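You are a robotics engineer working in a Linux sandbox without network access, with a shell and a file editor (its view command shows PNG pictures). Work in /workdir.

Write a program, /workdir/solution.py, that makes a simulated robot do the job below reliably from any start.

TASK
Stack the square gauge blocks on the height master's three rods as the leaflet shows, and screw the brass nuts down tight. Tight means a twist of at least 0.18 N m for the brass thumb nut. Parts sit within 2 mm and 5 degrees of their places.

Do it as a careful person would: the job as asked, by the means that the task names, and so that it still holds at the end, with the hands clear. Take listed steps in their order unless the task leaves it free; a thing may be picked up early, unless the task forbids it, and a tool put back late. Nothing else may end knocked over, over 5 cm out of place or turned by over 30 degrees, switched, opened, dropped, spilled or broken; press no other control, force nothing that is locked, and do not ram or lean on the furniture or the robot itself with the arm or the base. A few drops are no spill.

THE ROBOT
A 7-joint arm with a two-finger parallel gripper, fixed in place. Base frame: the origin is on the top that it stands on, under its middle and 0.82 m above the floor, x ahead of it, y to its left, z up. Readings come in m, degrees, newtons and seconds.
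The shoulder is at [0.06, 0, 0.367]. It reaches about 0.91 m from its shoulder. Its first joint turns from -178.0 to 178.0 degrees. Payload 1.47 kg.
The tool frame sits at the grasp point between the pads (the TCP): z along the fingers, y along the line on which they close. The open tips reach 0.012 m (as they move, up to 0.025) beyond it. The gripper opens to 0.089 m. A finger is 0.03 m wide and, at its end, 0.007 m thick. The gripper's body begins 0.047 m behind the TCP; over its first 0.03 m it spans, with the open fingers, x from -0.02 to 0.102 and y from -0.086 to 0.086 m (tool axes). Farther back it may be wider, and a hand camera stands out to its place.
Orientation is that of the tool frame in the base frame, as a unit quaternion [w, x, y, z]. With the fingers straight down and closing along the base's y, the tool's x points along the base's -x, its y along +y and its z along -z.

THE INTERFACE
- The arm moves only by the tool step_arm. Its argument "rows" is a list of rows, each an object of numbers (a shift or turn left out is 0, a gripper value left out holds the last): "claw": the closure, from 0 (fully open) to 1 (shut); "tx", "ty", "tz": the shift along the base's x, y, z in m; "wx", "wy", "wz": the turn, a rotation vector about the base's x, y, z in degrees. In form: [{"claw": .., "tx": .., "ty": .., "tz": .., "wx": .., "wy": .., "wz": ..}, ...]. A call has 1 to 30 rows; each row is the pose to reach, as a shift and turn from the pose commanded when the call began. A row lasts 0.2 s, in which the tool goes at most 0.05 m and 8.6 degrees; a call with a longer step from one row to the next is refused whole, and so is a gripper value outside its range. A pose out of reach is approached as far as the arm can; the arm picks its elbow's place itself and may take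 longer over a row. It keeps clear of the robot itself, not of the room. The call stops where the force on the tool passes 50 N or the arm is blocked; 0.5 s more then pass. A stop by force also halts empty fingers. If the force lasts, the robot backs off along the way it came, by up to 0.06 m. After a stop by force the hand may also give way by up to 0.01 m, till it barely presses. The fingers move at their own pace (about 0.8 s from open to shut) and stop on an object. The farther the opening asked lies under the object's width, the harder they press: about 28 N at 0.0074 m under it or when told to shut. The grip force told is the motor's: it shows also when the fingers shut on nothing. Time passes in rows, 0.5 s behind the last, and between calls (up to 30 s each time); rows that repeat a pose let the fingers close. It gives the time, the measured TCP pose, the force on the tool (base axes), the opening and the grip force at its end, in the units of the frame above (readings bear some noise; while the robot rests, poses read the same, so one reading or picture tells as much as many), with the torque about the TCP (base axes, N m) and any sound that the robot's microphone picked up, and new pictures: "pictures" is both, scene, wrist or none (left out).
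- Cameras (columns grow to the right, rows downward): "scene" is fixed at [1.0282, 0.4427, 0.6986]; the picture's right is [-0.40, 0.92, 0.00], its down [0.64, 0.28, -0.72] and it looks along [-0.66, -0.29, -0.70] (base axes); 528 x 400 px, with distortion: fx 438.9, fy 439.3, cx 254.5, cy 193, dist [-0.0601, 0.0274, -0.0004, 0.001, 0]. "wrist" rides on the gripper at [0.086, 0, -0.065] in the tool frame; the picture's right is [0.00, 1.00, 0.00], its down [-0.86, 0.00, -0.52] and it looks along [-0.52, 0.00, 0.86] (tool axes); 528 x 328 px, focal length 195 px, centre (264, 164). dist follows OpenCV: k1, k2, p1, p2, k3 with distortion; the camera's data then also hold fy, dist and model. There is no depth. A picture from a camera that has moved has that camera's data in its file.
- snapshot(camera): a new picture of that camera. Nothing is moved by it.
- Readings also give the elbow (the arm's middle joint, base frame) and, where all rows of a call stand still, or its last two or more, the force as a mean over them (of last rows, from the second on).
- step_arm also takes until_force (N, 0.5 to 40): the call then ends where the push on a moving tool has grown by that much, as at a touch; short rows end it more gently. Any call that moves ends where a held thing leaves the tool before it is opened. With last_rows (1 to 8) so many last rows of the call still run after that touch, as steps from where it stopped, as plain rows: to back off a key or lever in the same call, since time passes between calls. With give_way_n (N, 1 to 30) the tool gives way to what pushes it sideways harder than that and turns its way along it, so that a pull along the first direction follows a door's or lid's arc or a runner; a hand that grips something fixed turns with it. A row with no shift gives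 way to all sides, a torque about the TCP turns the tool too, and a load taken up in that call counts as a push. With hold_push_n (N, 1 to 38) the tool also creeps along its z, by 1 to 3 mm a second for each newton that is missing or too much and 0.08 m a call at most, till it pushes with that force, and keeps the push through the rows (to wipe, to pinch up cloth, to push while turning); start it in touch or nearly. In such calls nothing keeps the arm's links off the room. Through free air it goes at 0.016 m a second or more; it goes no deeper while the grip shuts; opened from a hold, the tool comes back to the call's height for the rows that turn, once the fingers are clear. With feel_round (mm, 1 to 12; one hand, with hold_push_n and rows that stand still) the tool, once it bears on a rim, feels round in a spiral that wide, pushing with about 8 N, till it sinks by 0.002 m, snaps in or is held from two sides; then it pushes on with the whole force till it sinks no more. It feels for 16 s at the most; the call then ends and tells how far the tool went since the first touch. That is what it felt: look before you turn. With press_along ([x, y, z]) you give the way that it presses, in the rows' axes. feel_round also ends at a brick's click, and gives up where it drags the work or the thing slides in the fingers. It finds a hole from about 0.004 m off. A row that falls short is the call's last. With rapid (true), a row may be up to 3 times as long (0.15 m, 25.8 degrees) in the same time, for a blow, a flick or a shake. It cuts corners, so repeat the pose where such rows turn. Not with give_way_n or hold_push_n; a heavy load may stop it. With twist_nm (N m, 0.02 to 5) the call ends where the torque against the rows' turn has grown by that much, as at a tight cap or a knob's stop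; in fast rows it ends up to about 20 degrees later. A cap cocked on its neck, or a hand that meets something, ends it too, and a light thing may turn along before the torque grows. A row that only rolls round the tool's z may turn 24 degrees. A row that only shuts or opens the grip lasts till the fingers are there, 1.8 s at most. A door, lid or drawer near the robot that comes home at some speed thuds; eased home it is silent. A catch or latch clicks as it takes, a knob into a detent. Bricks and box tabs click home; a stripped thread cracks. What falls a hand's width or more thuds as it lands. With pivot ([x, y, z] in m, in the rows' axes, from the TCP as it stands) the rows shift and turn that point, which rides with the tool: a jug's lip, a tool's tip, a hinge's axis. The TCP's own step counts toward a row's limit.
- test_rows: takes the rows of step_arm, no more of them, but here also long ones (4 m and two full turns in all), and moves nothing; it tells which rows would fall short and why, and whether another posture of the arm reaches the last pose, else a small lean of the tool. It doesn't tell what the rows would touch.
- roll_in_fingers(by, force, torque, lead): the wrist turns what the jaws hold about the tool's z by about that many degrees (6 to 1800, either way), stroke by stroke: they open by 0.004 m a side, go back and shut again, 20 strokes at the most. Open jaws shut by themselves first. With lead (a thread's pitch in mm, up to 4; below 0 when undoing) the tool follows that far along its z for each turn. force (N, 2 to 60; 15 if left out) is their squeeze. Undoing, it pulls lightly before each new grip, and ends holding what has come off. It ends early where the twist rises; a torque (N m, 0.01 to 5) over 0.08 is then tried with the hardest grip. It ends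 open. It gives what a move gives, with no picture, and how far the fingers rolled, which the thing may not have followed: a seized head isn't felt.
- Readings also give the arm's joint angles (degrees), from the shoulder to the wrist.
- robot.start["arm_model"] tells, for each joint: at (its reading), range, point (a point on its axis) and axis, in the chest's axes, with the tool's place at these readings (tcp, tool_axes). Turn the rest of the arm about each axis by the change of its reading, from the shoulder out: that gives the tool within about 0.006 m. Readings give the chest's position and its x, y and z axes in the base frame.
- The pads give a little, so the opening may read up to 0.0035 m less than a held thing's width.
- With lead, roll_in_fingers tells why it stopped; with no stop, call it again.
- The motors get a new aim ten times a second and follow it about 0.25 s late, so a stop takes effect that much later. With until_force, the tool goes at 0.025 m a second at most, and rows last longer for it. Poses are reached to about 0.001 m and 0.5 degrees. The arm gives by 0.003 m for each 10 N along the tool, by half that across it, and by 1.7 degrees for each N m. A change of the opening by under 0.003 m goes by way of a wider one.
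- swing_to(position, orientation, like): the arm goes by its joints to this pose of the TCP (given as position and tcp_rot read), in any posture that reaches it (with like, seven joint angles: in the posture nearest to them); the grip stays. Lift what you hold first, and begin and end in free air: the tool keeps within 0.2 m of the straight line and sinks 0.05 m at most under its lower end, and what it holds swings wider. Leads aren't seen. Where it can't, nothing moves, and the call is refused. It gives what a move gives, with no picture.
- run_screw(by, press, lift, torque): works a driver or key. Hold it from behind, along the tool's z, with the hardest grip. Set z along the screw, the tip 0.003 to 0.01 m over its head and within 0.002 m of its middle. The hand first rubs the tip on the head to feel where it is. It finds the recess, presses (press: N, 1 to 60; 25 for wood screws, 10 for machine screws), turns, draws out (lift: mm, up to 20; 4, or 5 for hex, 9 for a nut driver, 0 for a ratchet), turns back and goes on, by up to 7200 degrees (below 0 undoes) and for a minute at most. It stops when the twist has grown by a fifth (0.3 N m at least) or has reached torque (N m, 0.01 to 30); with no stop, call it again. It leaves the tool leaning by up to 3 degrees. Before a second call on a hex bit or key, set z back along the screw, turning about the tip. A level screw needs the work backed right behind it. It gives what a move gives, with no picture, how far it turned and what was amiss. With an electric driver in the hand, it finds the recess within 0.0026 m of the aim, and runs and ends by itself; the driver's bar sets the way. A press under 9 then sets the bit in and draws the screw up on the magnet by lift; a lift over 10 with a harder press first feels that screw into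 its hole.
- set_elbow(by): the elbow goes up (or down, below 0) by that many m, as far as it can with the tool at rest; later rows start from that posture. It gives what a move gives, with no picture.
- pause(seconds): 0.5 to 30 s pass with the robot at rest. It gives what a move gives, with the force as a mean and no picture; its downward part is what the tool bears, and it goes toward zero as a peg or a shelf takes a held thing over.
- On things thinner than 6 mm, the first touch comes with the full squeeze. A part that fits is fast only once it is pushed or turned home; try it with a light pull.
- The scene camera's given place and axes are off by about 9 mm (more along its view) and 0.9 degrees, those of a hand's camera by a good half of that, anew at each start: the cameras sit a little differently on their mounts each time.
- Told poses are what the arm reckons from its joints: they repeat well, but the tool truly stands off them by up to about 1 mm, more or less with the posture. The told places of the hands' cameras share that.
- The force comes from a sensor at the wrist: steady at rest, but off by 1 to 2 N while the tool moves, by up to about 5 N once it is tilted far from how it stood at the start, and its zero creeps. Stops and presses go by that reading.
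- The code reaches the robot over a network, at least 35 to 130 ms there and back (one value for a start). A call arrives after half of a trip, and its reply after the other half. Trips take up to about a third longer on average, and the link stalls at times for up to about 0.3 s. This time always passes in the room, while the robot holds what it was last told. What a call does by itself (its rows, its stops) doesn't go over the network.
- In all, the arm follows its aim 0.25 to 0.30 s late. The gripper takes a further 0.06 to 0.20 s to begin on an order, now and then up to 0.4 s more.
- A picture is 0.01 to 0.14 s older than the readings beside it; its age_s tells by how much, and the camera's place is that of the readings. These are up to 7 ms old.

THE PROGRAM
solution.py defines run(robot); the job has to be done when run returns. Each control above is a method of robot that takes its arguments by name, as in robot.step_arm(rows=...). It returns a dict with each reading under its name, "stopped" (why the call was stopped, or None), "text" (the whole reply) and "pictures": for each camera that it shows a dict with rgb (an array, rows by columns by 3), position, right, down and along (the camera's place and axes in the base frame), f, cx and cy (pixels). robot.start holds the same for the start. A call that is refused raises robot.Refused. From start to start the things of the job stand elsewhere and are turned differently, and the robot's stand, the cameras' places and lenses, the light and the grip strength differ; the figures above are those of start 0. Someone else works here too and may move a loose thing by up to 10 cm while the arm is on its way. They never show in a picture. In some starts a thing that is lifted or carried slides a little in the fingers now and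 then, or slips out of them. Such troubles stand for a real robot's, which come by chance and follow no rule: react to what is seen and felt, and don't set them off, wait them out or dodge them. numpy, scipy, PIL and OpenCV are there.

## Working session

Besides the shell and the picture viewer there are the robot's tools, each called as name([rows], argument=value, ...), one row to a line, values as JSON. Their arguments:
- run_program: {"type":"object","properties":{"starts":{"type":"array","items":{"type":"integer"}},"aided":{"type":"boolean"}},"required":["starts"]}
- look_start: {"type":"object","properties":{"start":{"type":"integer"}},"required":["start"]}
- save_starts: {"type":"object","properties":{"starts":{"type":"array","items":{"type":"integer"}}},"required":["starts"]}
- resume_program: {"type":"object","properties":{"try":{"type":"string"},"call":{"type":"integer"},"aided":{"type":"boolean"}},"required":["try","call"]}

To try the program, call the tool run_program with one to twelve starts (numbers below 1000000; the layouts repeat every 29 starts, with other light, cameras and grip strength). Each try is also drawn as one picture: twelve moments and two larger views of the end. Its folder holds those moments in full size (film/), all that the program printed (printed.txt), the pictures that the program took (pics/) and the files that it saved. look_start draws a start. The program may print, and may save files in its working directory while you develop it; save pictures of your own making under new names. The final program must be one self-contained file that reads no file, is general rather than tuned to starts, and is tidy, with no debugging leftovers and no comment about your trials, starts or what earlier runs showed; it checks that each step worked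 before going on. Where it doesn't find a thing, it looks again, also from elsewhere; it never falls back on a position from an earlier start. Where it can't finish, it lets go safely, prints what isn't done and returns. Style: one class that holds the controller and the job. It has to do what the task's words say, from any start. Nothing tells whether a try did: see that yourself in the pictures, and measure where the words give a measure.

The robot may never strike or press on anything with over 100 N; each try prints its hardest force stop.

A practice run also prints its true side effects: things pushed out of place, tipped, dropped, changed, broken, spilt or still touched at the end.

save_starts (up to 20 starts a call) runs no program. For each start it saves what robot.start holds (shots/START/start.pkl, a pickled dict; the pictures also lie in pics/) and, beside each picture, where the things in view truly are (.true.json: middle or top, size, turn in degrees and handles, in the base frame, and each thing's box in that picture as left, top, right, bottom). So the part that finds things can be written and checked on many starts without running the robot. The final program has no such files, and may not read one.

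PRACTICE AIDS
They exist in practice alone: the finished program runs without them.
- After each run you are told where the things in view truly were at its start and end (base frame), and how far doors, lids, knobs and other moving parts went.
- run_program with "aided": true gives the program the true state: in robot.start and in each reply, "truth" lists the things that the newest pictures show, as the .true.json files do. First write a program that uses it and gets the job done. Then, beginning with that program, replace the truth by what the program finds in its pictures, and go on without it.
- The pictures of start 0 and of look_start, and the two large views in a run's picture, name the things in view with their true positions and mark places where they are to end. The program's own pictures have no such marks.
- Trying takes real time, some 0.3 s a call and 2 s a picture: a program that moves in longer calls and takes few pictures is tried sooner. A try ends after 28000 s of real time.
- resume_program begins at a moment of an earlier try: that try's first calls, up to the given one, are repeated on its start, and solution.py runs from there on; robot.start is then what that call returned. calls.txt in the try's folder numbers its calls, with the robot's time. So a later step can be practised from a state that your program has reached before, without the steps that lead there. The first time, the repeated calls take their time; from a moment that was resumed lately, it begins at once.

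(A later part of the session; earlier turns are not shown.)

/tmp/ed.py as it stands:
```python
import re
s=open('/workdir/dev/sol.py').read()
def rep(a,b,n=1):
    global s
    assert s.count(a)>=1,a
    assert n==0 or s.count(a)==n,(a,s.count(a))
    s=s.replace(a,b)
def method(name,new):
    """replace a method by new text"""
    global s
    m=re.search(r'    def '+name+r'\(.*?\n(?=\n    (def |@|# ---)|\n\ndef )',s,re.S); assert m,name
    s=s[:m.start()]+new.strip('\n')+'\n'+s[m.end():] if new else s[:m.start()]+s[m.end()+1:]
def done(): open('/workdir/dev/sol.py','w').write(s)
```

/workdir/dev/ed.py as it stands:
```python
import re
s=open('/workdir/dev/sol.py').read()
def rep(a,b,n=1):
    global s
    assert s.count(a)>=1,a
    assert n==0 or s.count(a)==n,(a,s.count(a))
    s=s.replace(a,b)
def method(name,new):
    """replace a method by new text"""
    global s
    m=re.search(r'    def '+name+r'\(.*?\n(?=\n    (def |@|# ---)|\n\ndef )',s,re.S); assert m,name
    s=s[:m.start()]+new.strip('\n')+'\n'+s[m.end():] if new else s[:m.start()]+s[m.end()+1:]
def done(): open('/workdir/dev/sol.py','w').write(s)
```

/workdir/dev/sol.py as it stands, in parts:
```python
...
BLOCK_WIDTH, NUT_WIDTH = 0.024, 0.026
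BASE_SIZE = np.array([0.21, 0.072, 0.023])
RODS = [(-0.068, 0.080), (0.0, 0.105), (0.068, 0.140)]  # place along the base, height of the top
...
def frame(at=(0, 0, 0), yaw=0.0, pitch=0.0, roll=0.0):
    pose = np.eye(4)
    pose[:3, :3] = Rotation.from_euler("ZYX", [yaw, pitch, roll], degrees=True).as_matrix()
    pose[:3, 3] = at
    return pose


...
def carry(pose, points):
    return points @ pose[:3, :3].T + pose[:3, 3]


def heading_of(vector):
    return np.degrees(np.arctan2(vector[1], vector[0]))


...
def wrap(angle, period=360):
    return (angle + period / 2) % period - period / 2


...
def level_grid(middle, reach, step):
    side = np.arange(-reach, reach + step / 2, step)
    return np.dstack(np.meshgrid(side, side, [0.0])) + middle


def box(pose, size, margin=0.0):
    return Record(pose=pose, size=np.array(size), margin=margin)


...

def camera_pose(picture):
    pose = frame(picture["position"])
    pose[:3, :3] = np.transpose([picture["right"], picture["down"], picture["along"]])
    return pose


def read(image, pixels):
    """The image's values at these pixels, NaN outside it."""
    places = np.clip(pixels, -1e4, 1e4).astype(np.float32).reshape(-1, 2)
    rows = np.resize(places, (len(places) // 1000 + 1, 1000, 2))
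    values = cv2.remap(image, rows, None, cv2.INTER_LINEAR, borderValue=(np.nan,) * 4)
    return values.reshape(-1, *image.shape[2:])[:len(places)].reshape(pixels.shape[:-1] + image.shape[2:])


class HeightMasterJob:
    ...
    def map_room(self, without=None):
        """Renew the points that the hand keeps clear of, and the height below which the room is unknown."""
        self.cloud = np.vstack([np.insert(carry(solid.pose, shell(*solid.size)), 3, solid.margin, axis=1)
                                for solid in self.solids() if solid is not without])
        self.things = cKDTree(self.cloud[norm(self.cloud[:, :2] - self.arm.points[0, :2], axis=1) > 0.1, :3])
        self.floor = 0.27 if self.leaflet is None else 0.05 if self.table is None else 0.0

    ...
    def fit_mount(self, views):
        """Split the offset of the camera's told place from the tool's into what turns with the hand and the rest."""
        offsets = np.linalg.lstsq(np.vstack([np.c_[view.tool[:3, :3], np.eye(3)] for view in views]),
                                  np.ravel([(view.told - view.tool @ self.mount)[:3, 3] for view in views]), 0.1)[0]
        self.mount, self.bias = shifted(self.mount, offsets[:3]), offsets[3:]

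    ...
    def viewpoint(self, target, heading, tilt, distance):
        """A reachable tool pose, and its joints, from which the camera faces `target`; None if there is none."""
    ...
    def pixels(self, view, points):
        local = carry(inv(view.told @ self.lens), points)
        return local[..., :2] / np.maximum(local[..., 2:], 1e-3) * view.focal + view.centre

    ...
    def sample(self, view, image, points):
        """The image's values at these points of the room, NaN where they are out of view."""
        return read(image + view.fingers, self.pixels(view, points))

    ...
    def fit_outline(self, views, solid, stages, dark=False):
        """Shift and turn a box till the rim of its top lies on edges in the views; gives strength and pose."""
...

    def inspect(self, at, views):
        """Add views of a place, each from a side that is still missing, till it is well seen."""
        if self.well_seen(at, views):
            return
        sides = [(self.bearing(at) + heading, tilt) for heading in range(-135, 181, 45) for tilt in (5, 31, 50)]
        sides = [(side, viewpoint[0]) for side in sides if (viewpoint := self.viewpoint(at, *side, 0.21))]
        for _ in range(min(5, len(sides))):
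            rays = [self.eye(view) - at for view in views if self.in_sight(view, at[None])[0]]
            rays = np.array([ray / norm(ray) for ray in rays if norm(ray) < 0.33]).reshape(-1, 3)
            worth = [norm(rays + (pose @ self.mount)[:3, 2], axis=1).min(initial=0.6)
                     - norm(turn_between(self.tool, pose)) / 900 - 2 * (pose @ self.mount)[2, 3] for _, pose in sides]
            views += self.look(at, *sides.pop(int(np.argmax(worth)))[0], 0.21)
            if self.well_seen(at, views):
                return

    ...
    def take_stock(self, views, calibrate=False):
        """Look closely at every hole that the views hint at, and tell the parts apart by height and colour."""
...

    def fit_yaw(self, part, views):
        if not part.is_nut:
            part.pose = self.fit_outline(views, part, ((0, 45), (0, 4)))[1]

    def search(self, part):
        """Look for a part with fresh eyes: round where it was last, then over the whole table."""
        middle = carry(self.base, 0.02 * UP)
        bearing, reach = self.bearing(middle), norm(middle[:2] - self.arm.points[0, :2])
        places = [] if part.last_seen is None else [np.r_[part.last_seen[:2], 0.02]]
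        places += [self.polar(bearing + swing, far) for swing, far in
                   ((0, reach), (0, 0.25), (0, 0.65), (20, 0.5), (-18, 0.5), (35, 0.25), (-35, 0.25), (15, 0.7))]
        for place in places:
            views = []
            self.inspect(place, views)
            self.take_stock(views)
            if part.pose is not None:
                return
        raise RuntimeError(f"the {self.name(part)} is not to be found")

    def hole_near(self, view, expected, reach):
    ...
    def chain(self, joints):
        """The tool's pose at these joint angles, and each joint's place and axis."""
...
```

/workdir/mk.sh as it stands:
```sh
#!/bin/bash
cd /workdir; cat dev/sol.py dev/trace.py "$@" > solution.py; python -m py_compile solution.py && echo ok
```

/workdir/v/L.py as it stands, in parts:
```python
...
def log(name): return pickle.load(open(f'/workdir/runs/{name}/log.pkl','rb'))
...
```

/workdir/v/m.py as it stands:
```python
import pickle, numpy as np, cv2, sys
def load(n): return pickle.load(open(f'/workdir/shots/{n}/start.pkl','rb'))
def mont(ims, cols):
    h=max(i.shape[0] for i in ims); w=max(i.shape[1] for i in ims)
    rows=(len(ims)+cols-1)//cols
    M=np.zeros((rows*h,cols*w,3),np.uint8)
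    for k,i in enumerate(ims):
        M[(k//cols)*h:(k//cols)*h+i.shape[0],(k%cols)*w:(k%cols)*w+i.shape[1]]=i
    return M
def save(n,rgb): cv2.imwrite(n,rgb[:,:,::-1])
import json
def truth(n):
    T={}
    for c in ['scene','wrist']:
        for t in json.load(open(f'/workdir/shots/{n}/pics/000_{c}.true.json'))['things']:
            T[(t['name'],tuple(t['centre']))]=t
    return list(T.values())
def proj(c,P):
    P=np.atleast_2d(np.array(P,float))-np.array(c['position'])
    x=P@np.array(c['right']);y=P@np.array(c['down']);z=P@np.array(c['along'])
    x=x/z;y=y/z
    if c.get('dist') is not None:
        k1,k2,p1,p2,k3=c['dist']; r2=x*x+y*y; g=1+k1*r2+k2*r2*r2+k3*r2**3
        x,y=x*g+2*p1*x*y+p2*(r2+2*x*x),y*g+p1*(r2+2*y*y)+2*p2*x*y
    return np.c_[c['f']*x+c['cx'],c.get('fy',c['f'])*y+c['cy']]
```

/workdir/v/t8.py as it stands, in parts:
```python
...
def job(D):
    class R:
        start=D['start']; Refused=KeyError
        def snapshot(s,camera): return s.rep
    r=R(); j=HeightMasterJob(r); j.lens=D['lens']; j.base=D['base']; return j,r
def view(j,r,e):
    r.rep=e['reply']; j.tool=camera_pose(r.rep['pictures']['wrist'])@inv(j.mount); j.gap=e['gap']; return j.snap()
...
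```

```bash
cd /workdir/v; cat > t21.py <<'E'
from t8 import *
from m import *
import glob
def cases(run='022'):
  for f in sorted(glob.glob(f'/workdir/runs/{run}_start*/log.pkl')):
    name=f.split('/')[-2]; D=log(name); j,r=job(D); cur=None
    S=[e for e in D['log'] if e['call']=='snapshot']
    j.fit_mount([view(j,r,e) for e in S[:12]]) if 0 else 0
    for e in S:
        if 'survey' in e['stack']: continue
        if 'look' in e['stack']:
            ly=[i for i,p in enumerate(e['parts']) if p is not None and abs(p[2,2])<.5]
            if not ly: continue
            if cur is None or cur['i']!=ly[-1] and 0: cur=dict(name=name,j=j,r=r,i=ly[-1],far=[],near=[],e=e)
            cur['far' if 'inspect' in e['stack'] else 'near'].append(view(j,r,e))
        elif cur:
            j.leaflet=cur['e']['leaflet']
            for p,x in zip(j.parts,cur['e']['parts']): p.pose=x
            cur['pose']=j.parts[cur['i']].pose; p=j.parts[cur['i']]
            T=[t for t in cur['e']['reply']['truth'] if p.kind in t['name'] and norm(t['centre']-p.pose[:3,3])<.005]
            if T: cur['true']=T[0]; yield cur
            cur=None
if __name__=='__main__':
  ims=[]
  for c in cases():
    j=c['j']; P=frame((*c['true']['centre'][:2],.024),heading_of(c['pose'][:3,2])-90); s=np.arange(-.025,.025,.0005); X,Y=np.meshgrid(s,-s); G=carry(P,np.dstack([X,Y,X*0]))
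    row=[np.nanmedian([read(v.rgb,j.pixels(v,G)) for v in c[k]],axis=0) for k in('far','near')]
    ims.append(np.nan_to_num(np.hstack(row)).astype(np.uint8)); print(c['name'],j.name(j.parts[c['i']]),len(c['far']),len(c['near']))
  save('a.png',cv2.resize(mont(ims,4),None,fx=1.4,fy=1.4))
E
python t21.py
```

```text
022_start12 15 mm ceramic block for rod 1 3 3
022_start12 15 mm carbide block for rod 2 3 2
022_start16 20 mm carbide block for rod 3 3 3
022_start16 15 mm ceramic block for rod 1 3 2
022_start19 25 mm ceramic block for rod 2 2 3Traceback (most recent call last):
  File "/workdir/v/t21.py", line 28, in <module>
    ims.append(np.nan_to_num(np.hstack(row)).astype(np.uint8)); print(c['name'],j.name(j.parts[c['i']]),len(c['far']),len(c['near']))
                             ~~~~~~~~~^^^^^
    return _nx.concatenate(arrs, 0, dtype=dtype, casting=casting)
           ~~~~~~~~~~~~~~~^^^^^^^^^^^^^^^^^^^^^^^^^^^^^^^^^^^^^^^
ValueError: all the input arrays must have same number of dimensions, but the array at index 0 has 1 dimension(s) and the array at index 1 has 3 dimension(s)
```

View /workdir/v/a.png

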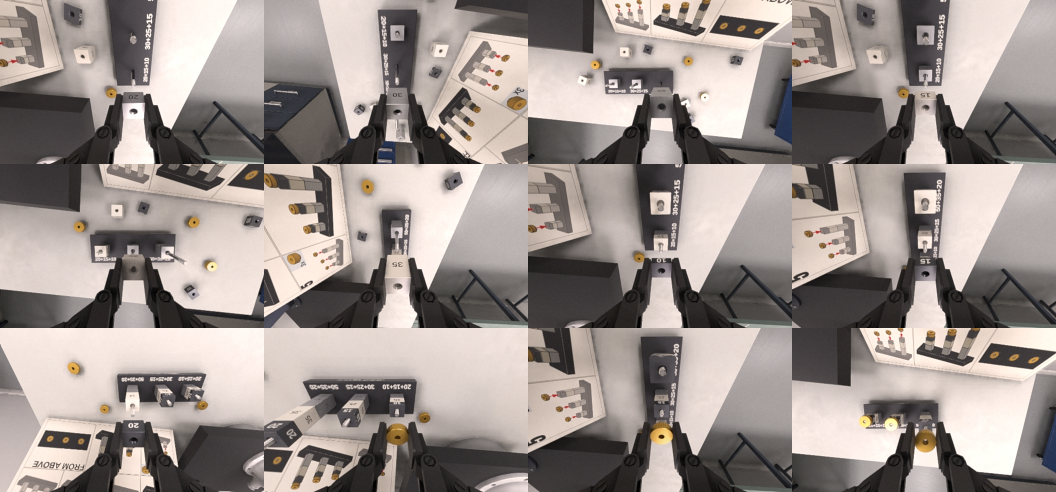

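```bash
cd /workdir/v; sed -i "s/if T: cur\['true'\]=T\[0\]; yield cur/if T and cur['far'] and cur['near']: cur['true']=T[0]; yield cur/" t21.py; python t21.py
```

```text
022_start12 15 mm ceramic block for rod 1 3 3
022_start12 15 mm carbide block for rod 2 3 2
022_start16 20 mm carbide block for rod 3 3 3
022_start16 15 mm ceramic block for rod 1 3 2
022_start19 25 mm ceramic block for rod 2 2 3
022_start19 25 mm ceramic block for rod 2 3 2
022_start19 25 mm ceramic block for rod 2 3 3
022_start3 20 mm carbide block for rod 3 3 3
022_start7 30 mm steel block for rod 2 3 3
022_start7 20 mm carbide block for rod 3 3 3
022_start7 35 mm ceramic block for rod 3 3 3
022_start7 15 mm ceramic block for rod 1 3 3
022_start7 15 mm carbide block for rod 2 3 2
022_start8 30 mm steel block for rod 2 3 3
022_start8 25 mm ceramic block for rod 2 3 3
022_start8 20 mm carbide block for rod 3 3 3
022_start8 35 mm ceramic block for rod 3 3 3
```

View /workdir/v/a.png

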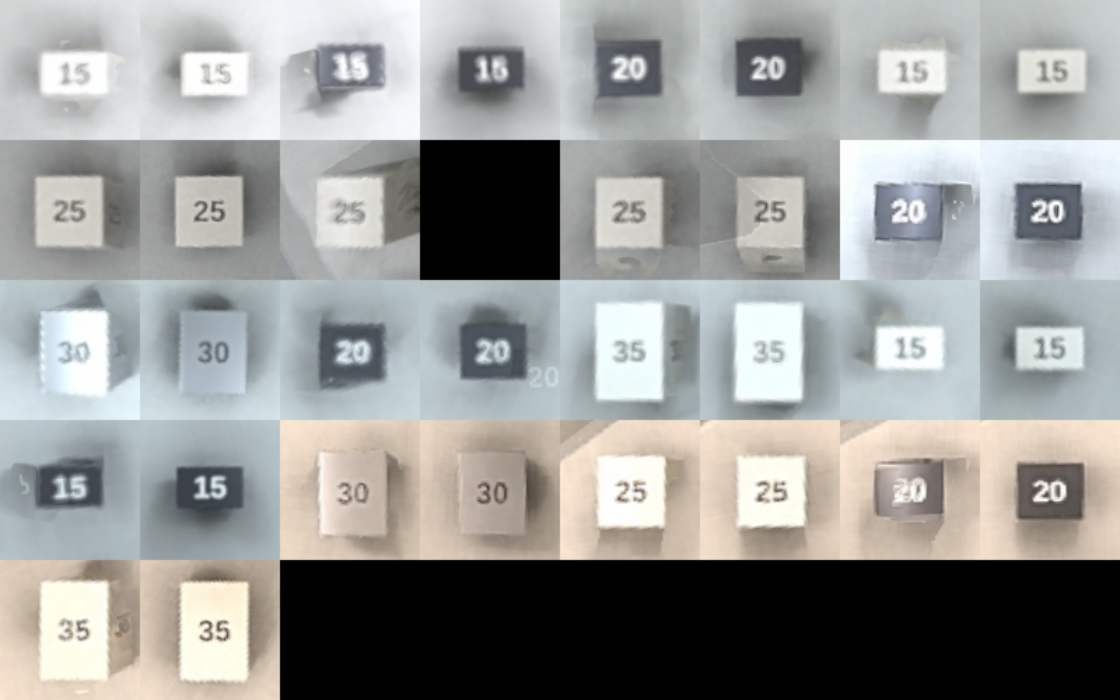

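```bash
cd /workdir/dev; cat > /tmp/p6.py <<'E'
from ed import *
rep('''BASE_SIZE = np''','''NUMBER_SIZE = np.array([0.0118, 0.0076])  # of the height that is printed on a block's sides
BASE_SIZE = np''')
rep('''def camera_pose(picture):''','''def printed_number(block, step):
    """The number on a block's side as a pattern without mean and of unit strength, with rows running upward."""
    page = cv2.putText(np.zeros((200, 300), np.uint8), f"{block.size[2] * 1000:.0f}", (40, 150), 0, 4, 255, 14)
    left, top, width, height = cv2.boundingRect(page)
    ink = cv2.resize(page[top:top + height, left:left + width], np.round(NUMBER_SIZE / step).astype(int), None, 0, 0,
                     cv2.INTER_AREA)
    pattern = cv2.GaussianBlur(np.pad(ink[::-1], 2).astype(np.float32), (0, 0), 1)
    return (pattern - pattern.mean()) / pattern.std() / pattern.size * (1 if block.kind == "carbide" else -1)


def camera_pose(picture):''')
rep('''    def fit_yaw(self''','''    def match_number(self, views, block, middle, reach):
        """How well, and in which pose, the views show the block on its side, by the number that is then on top."""
        step = 0.0005
        grid, pattern = level_grid((*middle[:2], BLOCK_WIDTH), reach + 0.01, step), printed_number(block, step)
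        plan = np.log(np.nanmedian([self.sample(view, view.grey, grid) for view in views], axis=0) + 30)
        taken = cKDTree(self.cloud[:, :2]).query(grid[::4, ::4, :2], distance_upper_bound=0.005)[0] < 1
        free = np.isfinite(plan) & ~taken.repeat(4, 0).repeat(4, 1)[:len(grid), :len(grid)]
        plan, free = np.nan_to_num(plan - np.nanmean(plan)), cv2.erode(free.astype(np.float32), np.ones((9, 9)))
        size, window, found = plan.shape, pattern.shape[::-1], []
        for yaw in range(0, 360, 5):
            turn = cv2.getRotationMatrix2D((np.array(size) - 1) / 2, yaw, 1)
            turned = cv2.warpAffine(plan, turn, size)
            spread = cv2.blur(turned ** 2, window) - cv2.blur(turned, window) ** 2
            score = cv2.filter2D(turned, -1, pattern) / np.sqrt(spread + 0.03 ** 2) * cv2.warpAffine(free, turn, size)
            row, column = np.unravel_index(score.argmax(), size)
            found.append((score.max(), yaw, *grid[0, 0, :2] + step * cv2.invertAffineTransform(turn) @ (column, row, 1)))
        score, yaw, x, y = max(found)
        return score, frame((x, y, BLOCK_WIDTH / 2), yaw, roll=-90)

    def find_toppled(self, block, views, middle):
        """Look for a block that lies on its side near `middle`; gives whether it is found."""
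        score, pose = self.match_number(views, block, middle, 0.15)
        if score < 0.45:
            return False
        at = np.r_[pose[:2, 3], BLOCK_WIDTH]
        close = []
        self.inspect(at, close, 0.16)
        score, pose = self.match_number(close or views, block, at, 0.008)
        if score < 0.55:
            return False
        level = box(pose @ frame(roll=90), block.size[[0, 2, 1]])
        block.pose = self.fit_outline(close or views, level, ((0.0016, 10), (0.0005, 2.5)))[1] @ frame(roll=-90)
        self.map_room()
        return True

    def fit_yaw(self''')
rep('''    def inspect(self, at, views):''','''    def inspect(self, at, views, distance=0.21):''')
rep('''self.viewpoint(at, *side, 0.21))]''','''self.viewpoint(at, *side, distance))]''')
rep('''np.argmax(worth)))[0], 0.21)''','''np.argmax(worth)))[0], distance)''')
rep('''            self.inspect(place, views)
            self.take_stock(views)
            if part.pose is not None:
                return
''','''            self.inspect(place, views)
            if views and (part.is_nut or not self.find_toppled(part, views, place)):
                self.take_stock(views)
            if part.pose is not None:
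                return
''')
done()
E
PYTHONPATH=. python /tmp/p6.py; cd ../v; cat > t22.py <<'E'
from t21 import *
import time
rng=np.random.default_rng(0)
def more():
  for name,i,ks,tr in (('015_start6',1,(59,61,64),(0.535,0.438)),('015_start7',5,(140,142,144),(0.162,-0.468))):
    D=log(name); j,r=job(D); L=[e for e in D['log'] if e['call']!='say']; e=L[ks[0]-1]; j.leaflet=e['leaflet']
    for p,x in zip(j.parts,e['parts']): p.pose=x
    V=[view(j,r,L[k-1]) for k in ks]
    yield dict(name=name,j=j,i=i,far=V,near=V,pose=frame((*tr,.012),-47 if i==1 else 34,roll=-90),true=dict(centre=tr))
import itertools
for c in itertools.chain(cases(),more()):
    j=c['j']; p=j.parts[c['i']]; P=c['pose']; p.pose=None; j.map_room(); t0=time.time(); tr=np.array(c['true']['centre'][:2])
    mid=np.r_[tr+rng.uniform(-.04,.04,2),0]
    err=lambda q:f"{((q[:2,3]-tr)*1000).round(1)} {wrap(heading_of(q[:3,2])-heading_of(P[:3,2])):.1f}"
    s,q=j.match_number(c['far'],p,mid,.15); dt=time.time()-t0
    s2,q2=j.match_number(c['near'],p,q[:3,3],.008)
    j.inspect=lambda at,V,d:V.extend(c['near']); ok=j.find_toppled(p,c['far'],mid)
    o=f"{c['name'][4:]} {j.name(p)[:11]} far {s:.2f} {err(q)} near {s2:.2f} {err(q2)} -> {err(p.pose) if ok else None}"
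    p.pose=P; j.map_room(); n=[j.match_number(c['far'],p,mid,.15)[0]]
    for k,b in enumerate(j.parts[:9]):   # standing blocks taken out of the map
        if b.pose is not None and b is not p and norm(b.pose[:2,3]-tr)<.12:
            keep=b.pose; b.pose=None; j.map_room(); n.append(j.match_number(c['far'],b,keep[:3,3],.03)[0]); b.pose=keep
    print(o,'neg',np.round(n,2),f'{dt:.1f}s',flush=True)
E
python t22.py
```

```text
start12 15 mm ceram far 0.65 [-0.2 -2.3] -0.7 near 0.64 [-0.1 -2.7] -0.7 -> [-0.4 -2.2] -0.7 neg [0.51 0.44 0.48 0.38] 1.9s
start12 15 mm carbi far 0.62 [-0.1 -1.4] -5.0 near 0.68 [-0.9 -0.7] -0.0 -> [-0.2 -0.4] 0.6 neg [0.44 0.42] 1.8s
start16 20 mm carbi far 0.74 [-0.4 -0.9] -0.1 near 0.80 [-0.  -1.3] -0.1 -> [-0.4 -1.1] 0.5 neg [0.35 0.37 0.44] 1.7s
start16 15 mm ceram far 0.67 [-0.2 -1.1] -2.4 near 0.69 [-0.2 -1.1] -2.4 -> [ 0.  -0.5] 0.1 neg [0.53 0.36] 1.8s
start19 25 mm ceram far 0.80 [0.7 0. ] -1.3 near 0.84 [0.7 0. ] -1.3 -> [ 0.7 -0.1] -0.0 neg [0.5  0.41] 1.8s
start19 25 mm ceram far 0.77 [0.6 0.5] -1.3 near 0.00 [-18.9 -15.9] -156.3 -> None neg [0.46 0.4 ] 1.6s
start19 25 mm ceram far 0.82 [0.6 0.2] -1.3 near 0.80 [0.2 0.5] -1.3 -> [0.5 0.4] -0.6 neg [0.48 0.73] 1.7s
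start3 20 mm carbi far 0.73 [0.5 0.1] -1.0 near 0.81 [0.6 0.8] -1.0 -> [0.4 0.6] -0.4 neg [0.39] 1.4s
start7 30 mm steel far 0.65 [ 0.6 -1. ] 3.0 near 0.78 [ 0.6 -1. ] -2.0 -> [ 0.4 -0.8] -0.7 neg [0.49 0.37] 1.6s
start7 20 mm carbi far 0.68 [ 0.6 -0.9] -3.5 near 0.71 [ 0.6 -0.9] 1.5 -> [ 0.7 -1.1] -1.6 neg [0.42 0.51] 1.3s
start7 35 mm ceram far 0.77 [ 0.6 -0.2] -1.4 near 0.71 [1.  0.1] -1.4 -> [ 0.6 -0.3] -0.1 neg [0.48 0.55 0.34] 1.5s
start7 15 mm ceram far 0.65 [ 0.6 -0.9] 1.7 near 0.68 [ 0.6 -0.9] -3.3 -> [ 1.  -0.2] -0.1 neg [0.48 0.38 0.31] 1.5s
start7 15 mm carbi far 0.68 [-0.5 -1. ] -0.8 near 0.73 [-0.5 -1. ] -0.8 -> [ 0.1 -1. ] -0.2 neg [0.43 0.48 0.39] 1.5s
start8 30 mm steel far 0.72 [ 1.2 -0.1] 2.5 near 0.77 [ 1.2 -0.1] 2.5 -> [ 1.  -0.5] 1.9 neg [0.5  0.38 0.47 0.36] 1.5s
start8 25 mm ceram far 0.81 [0.3 0.2] -4.0 near 0.79 [0.3 0.7] -4.0 -> [0.3 0.2] 0.4 neg [0.46 0.39 0.56] 1.5s
start8 20 mm carbi far 0.64 [ 0.1 -0.4] 7.2 near 0.81 [ 0.1 -0.4] 2.2 -> [ 0.4 -0.2] 0.4 neg [0.39 0.47 0.48] 1.6s
start8 35 mm ceram far 0.76 [ 1. -1.] -0.6 near 0.83 [ 1. -1.] -0.6 -> [ 1.2 -0.8] -0.0 neg [0.52 0.43] 1.5s
start6 30 mm steel far 0.67 [-0.1 -1. ] -178.0 near 0.67 [-0.1 -1. ] -178.0 -> [ 0.  -1.3] 179.5 neg [0.56] 1.6s
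start7 35 mm ceram far 0.77 [ 0.6 -0.8] 176.0 near 0.78 [ 0.6 -0.8] -179.0 -> [ 0.6 -0.9] 179.8 neg [0.51 0.26 0.26 0.26 0.42 0.29] 1.6s
```

```bash
cd /workdir/v; cat > t23.py <<'E'
from t22h import *
import sol
from PIL import Image,ImageDraw,ImageFont
def mk(kind,th,size,blur,pad):
    def f(block,step):
        text=f"{block.size[2] * 1000:.0f}"
        if kind=='cv': page=cv2.putText(np.zeros((200, 300), np.uint8), text, (40, 150), 0, 4, 255, th)
        else:
            im=Image.new('L',(300,200)); ImageDraw.Draw(im).text((30,20),text,255,ImageFont.load_default(120),stroke_width=th); page=np.array(im)
        l,t,w,h=cv2.boundingRect(page)
        ink=cv2.resize(page[t:t+h,l:l+w],size,None,0,0,cv2.INTER_AREA)
        p=cv2.GaussianBlur(np.pad(ink[::-1],pad).astype(np.float32),(0,0),blur)
        return (p-p.mean())/p.std()/p.size*(1 if block.kind=='carbide' else -1)
    return f
C=[]
for c in itertools.chain(cases(),more()):
    j=c['j']; C.append((c,[p.pose for p in j.parts],j.leaflet))
for cfg in [('cv',14,(24,15),1,2),('cv',16,(23,15),1,2),('pil',3,(24,15),1,2),('pil',3,(23,15),1,2),('pil',3,(22,15),1,2),('pil',3,(23,15),1,4),('pil',4,(23,15),.8,3),('pil',2,(23,14),1,3)]:
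    sol.printed_number=mk(*cfg); pos=[]; neg=[]
    for c,poses,lf in C:
        j=c['j']; j.leaflet=lf
        for p,x in zip(j.parts,poses): p.pose=x
        p=j.parts[c['i']]; p.pose=None; j.map_room(); tr=np.array(c['true']['centre'][:2])
        pos.append([j.match_number(c[k],p,tr,.004)[0] for k in('far','near')]); p.pose=poses[c['i']]
        for b in j.parts[:9]:
            if b.pose is not None and b is not p and norm(b.pose[:2,3]-tr)<.1:
                keep=b.pose; b.pose=None; j.map_room(); neg.append([j.match_number(c[k],b,keep[:3,3],.015)[0] for k in('far','near')]); b.pose=keep
    print(cfg,'pos',np.sort(pos,0)[[0,1,9]].T.round(2).tolist(),'neg',np.sort(neg,0)[[-1,-2,-3,-8]].T.round(2).tolist(),flush=True)
E
sed '/^for c in itertools/,$d' t22.py > t22h.py; python t23.py
```

```text
('cv', 14, (24, 15), 1, 2) pos [[0.6200000047683716, 0.6399999856948853, 0.7400000095367432], [0.0, 0.6399999856948853, 0.75]] neg [[0.7300000190734863, 0.5600000023841858, 0.49000000953674316, 0.44999998807907104], [0.7900000214576721, 0.4699999988079071, 0.44999998807907104, 0.4300000071525574]]
('cv', 16, (23, 15), 1, 2) pos [[0.6700000166893005, 0.6800000071525574, 0.7799999713897705], [0.0, 0.6899999976158142, 0.8199999928474426]] neg [[0.7799999713897705, 0.6200000047683716, 0.5, 0.46000000834465027], [0.8299999833106995, 0.47999998927116394, 0.4699999988079071, 0.44999998807907104]]
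('pil', 3, (24, 15), 1, 2) pos [[0.6700000166893005, 0.6899999976158142, 0.7599999904632568], [0.0, 0.6700000166893005, 0.8199999928474426]] neg [[0.7599999904632568, 0.6299999952316284, 0.5199999809265137, 0.5099999904632568], [0.800000011920929, 0.5299999713897705, 0.5099999904632568, 0.46000000834465027]]
('pil', 3, (23, 15), 1, 2) pos [[0.699999988079071, 0.7099999785423279, 0.7900000214576721], [0.0, 0.7099999785423279, 0.8299999833106995]] neg [[0.7699999809265137, 0.6499999761581421, 0.5400000214576721, 0.5], [0.8199999928474426, 0.5400000214576721, 0.5199999809265137, 0.4699999988079071]]
('pil', 3, (22, 15), 1, 2) pos [[0.6899999976158142, 0.699999988079071, 0.7900000214576721], [0.0, 0.7099999785423279, 0.8299999833106995]] neg [[0.7799999713897705, 0.6399999856948853, 0.5400000214576721, 0.5], [0.8100000023841858, 0.5400000214576721, 0.5299999713897705, 0.4699999988079071]]
('pil', 3, (23, 15), 1, 4) pos [[0.6899999976158142, 0.7200000286102295, 0.8100000023841858], [0.0, 0.6899999976158142, 0.8600000143051147]] neg [[0.8100000023841858, 0.7599999904632568, 0.6200000047683716, 0.5699999928474426], [0.8399999737739563, 0.6299999952316284, 0.5899999737739563, 0.5600000023841858]]
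('pil', 4, (23, 15), 0.8, 3) pos [[0.699999988079071, 0.7099999785423279, 0.7900000214576721], [0.0, 0.699999988079071, 0.8399999737739563]] neg [[0.7900000214576721, 0.7200000286102295, 0.5799999833106995, 0.5400000214576721], [0.8299999833106995, 0.5799999833106995, 0.5600000023841858, 0.5199999809265137]]
('pil', 2, (23, 14), 1, 3) pos [[0.6899999976158142, 0.699999988079071, 0.7900000214576721], [0.0, 0.7099999785423279, 0.8399999737739563]] neg [[0.800000011920929, 0.7099999785423279, 0.5699999928474426, 0.5099999904632568], [0.8299999833106995, 0.5699999928474426, 0.5600000023841858, 0.5099999904632568]]
```

```bash
cd /workdir/dev; cat > /tmp/p7.py <<'E'
from ed import *
rep("0.0118, 0.0076","0.0115, 0.0075")
rep("4, 255, 14)","4, 255, 16)")
rep("if score < 0.45:","if score < 0.52:")
rep("if score < 0.55:","if score < 0.6:")
done()
E
PYTHONPATH=. python /tmp/p7.py; sed -i "s/^TRACED = .*/TRACED = 'survey search pick_up put_on_rod put_down start_on_rod slide_down run_down tighten look_again held_hole approach square_up base_shows refind_base find_toppled'.split()/" trace.py; cd ..; ./mk.sh; python -m pyflakes dev/sol.py 2>/dev/null
```

```text
ok
```

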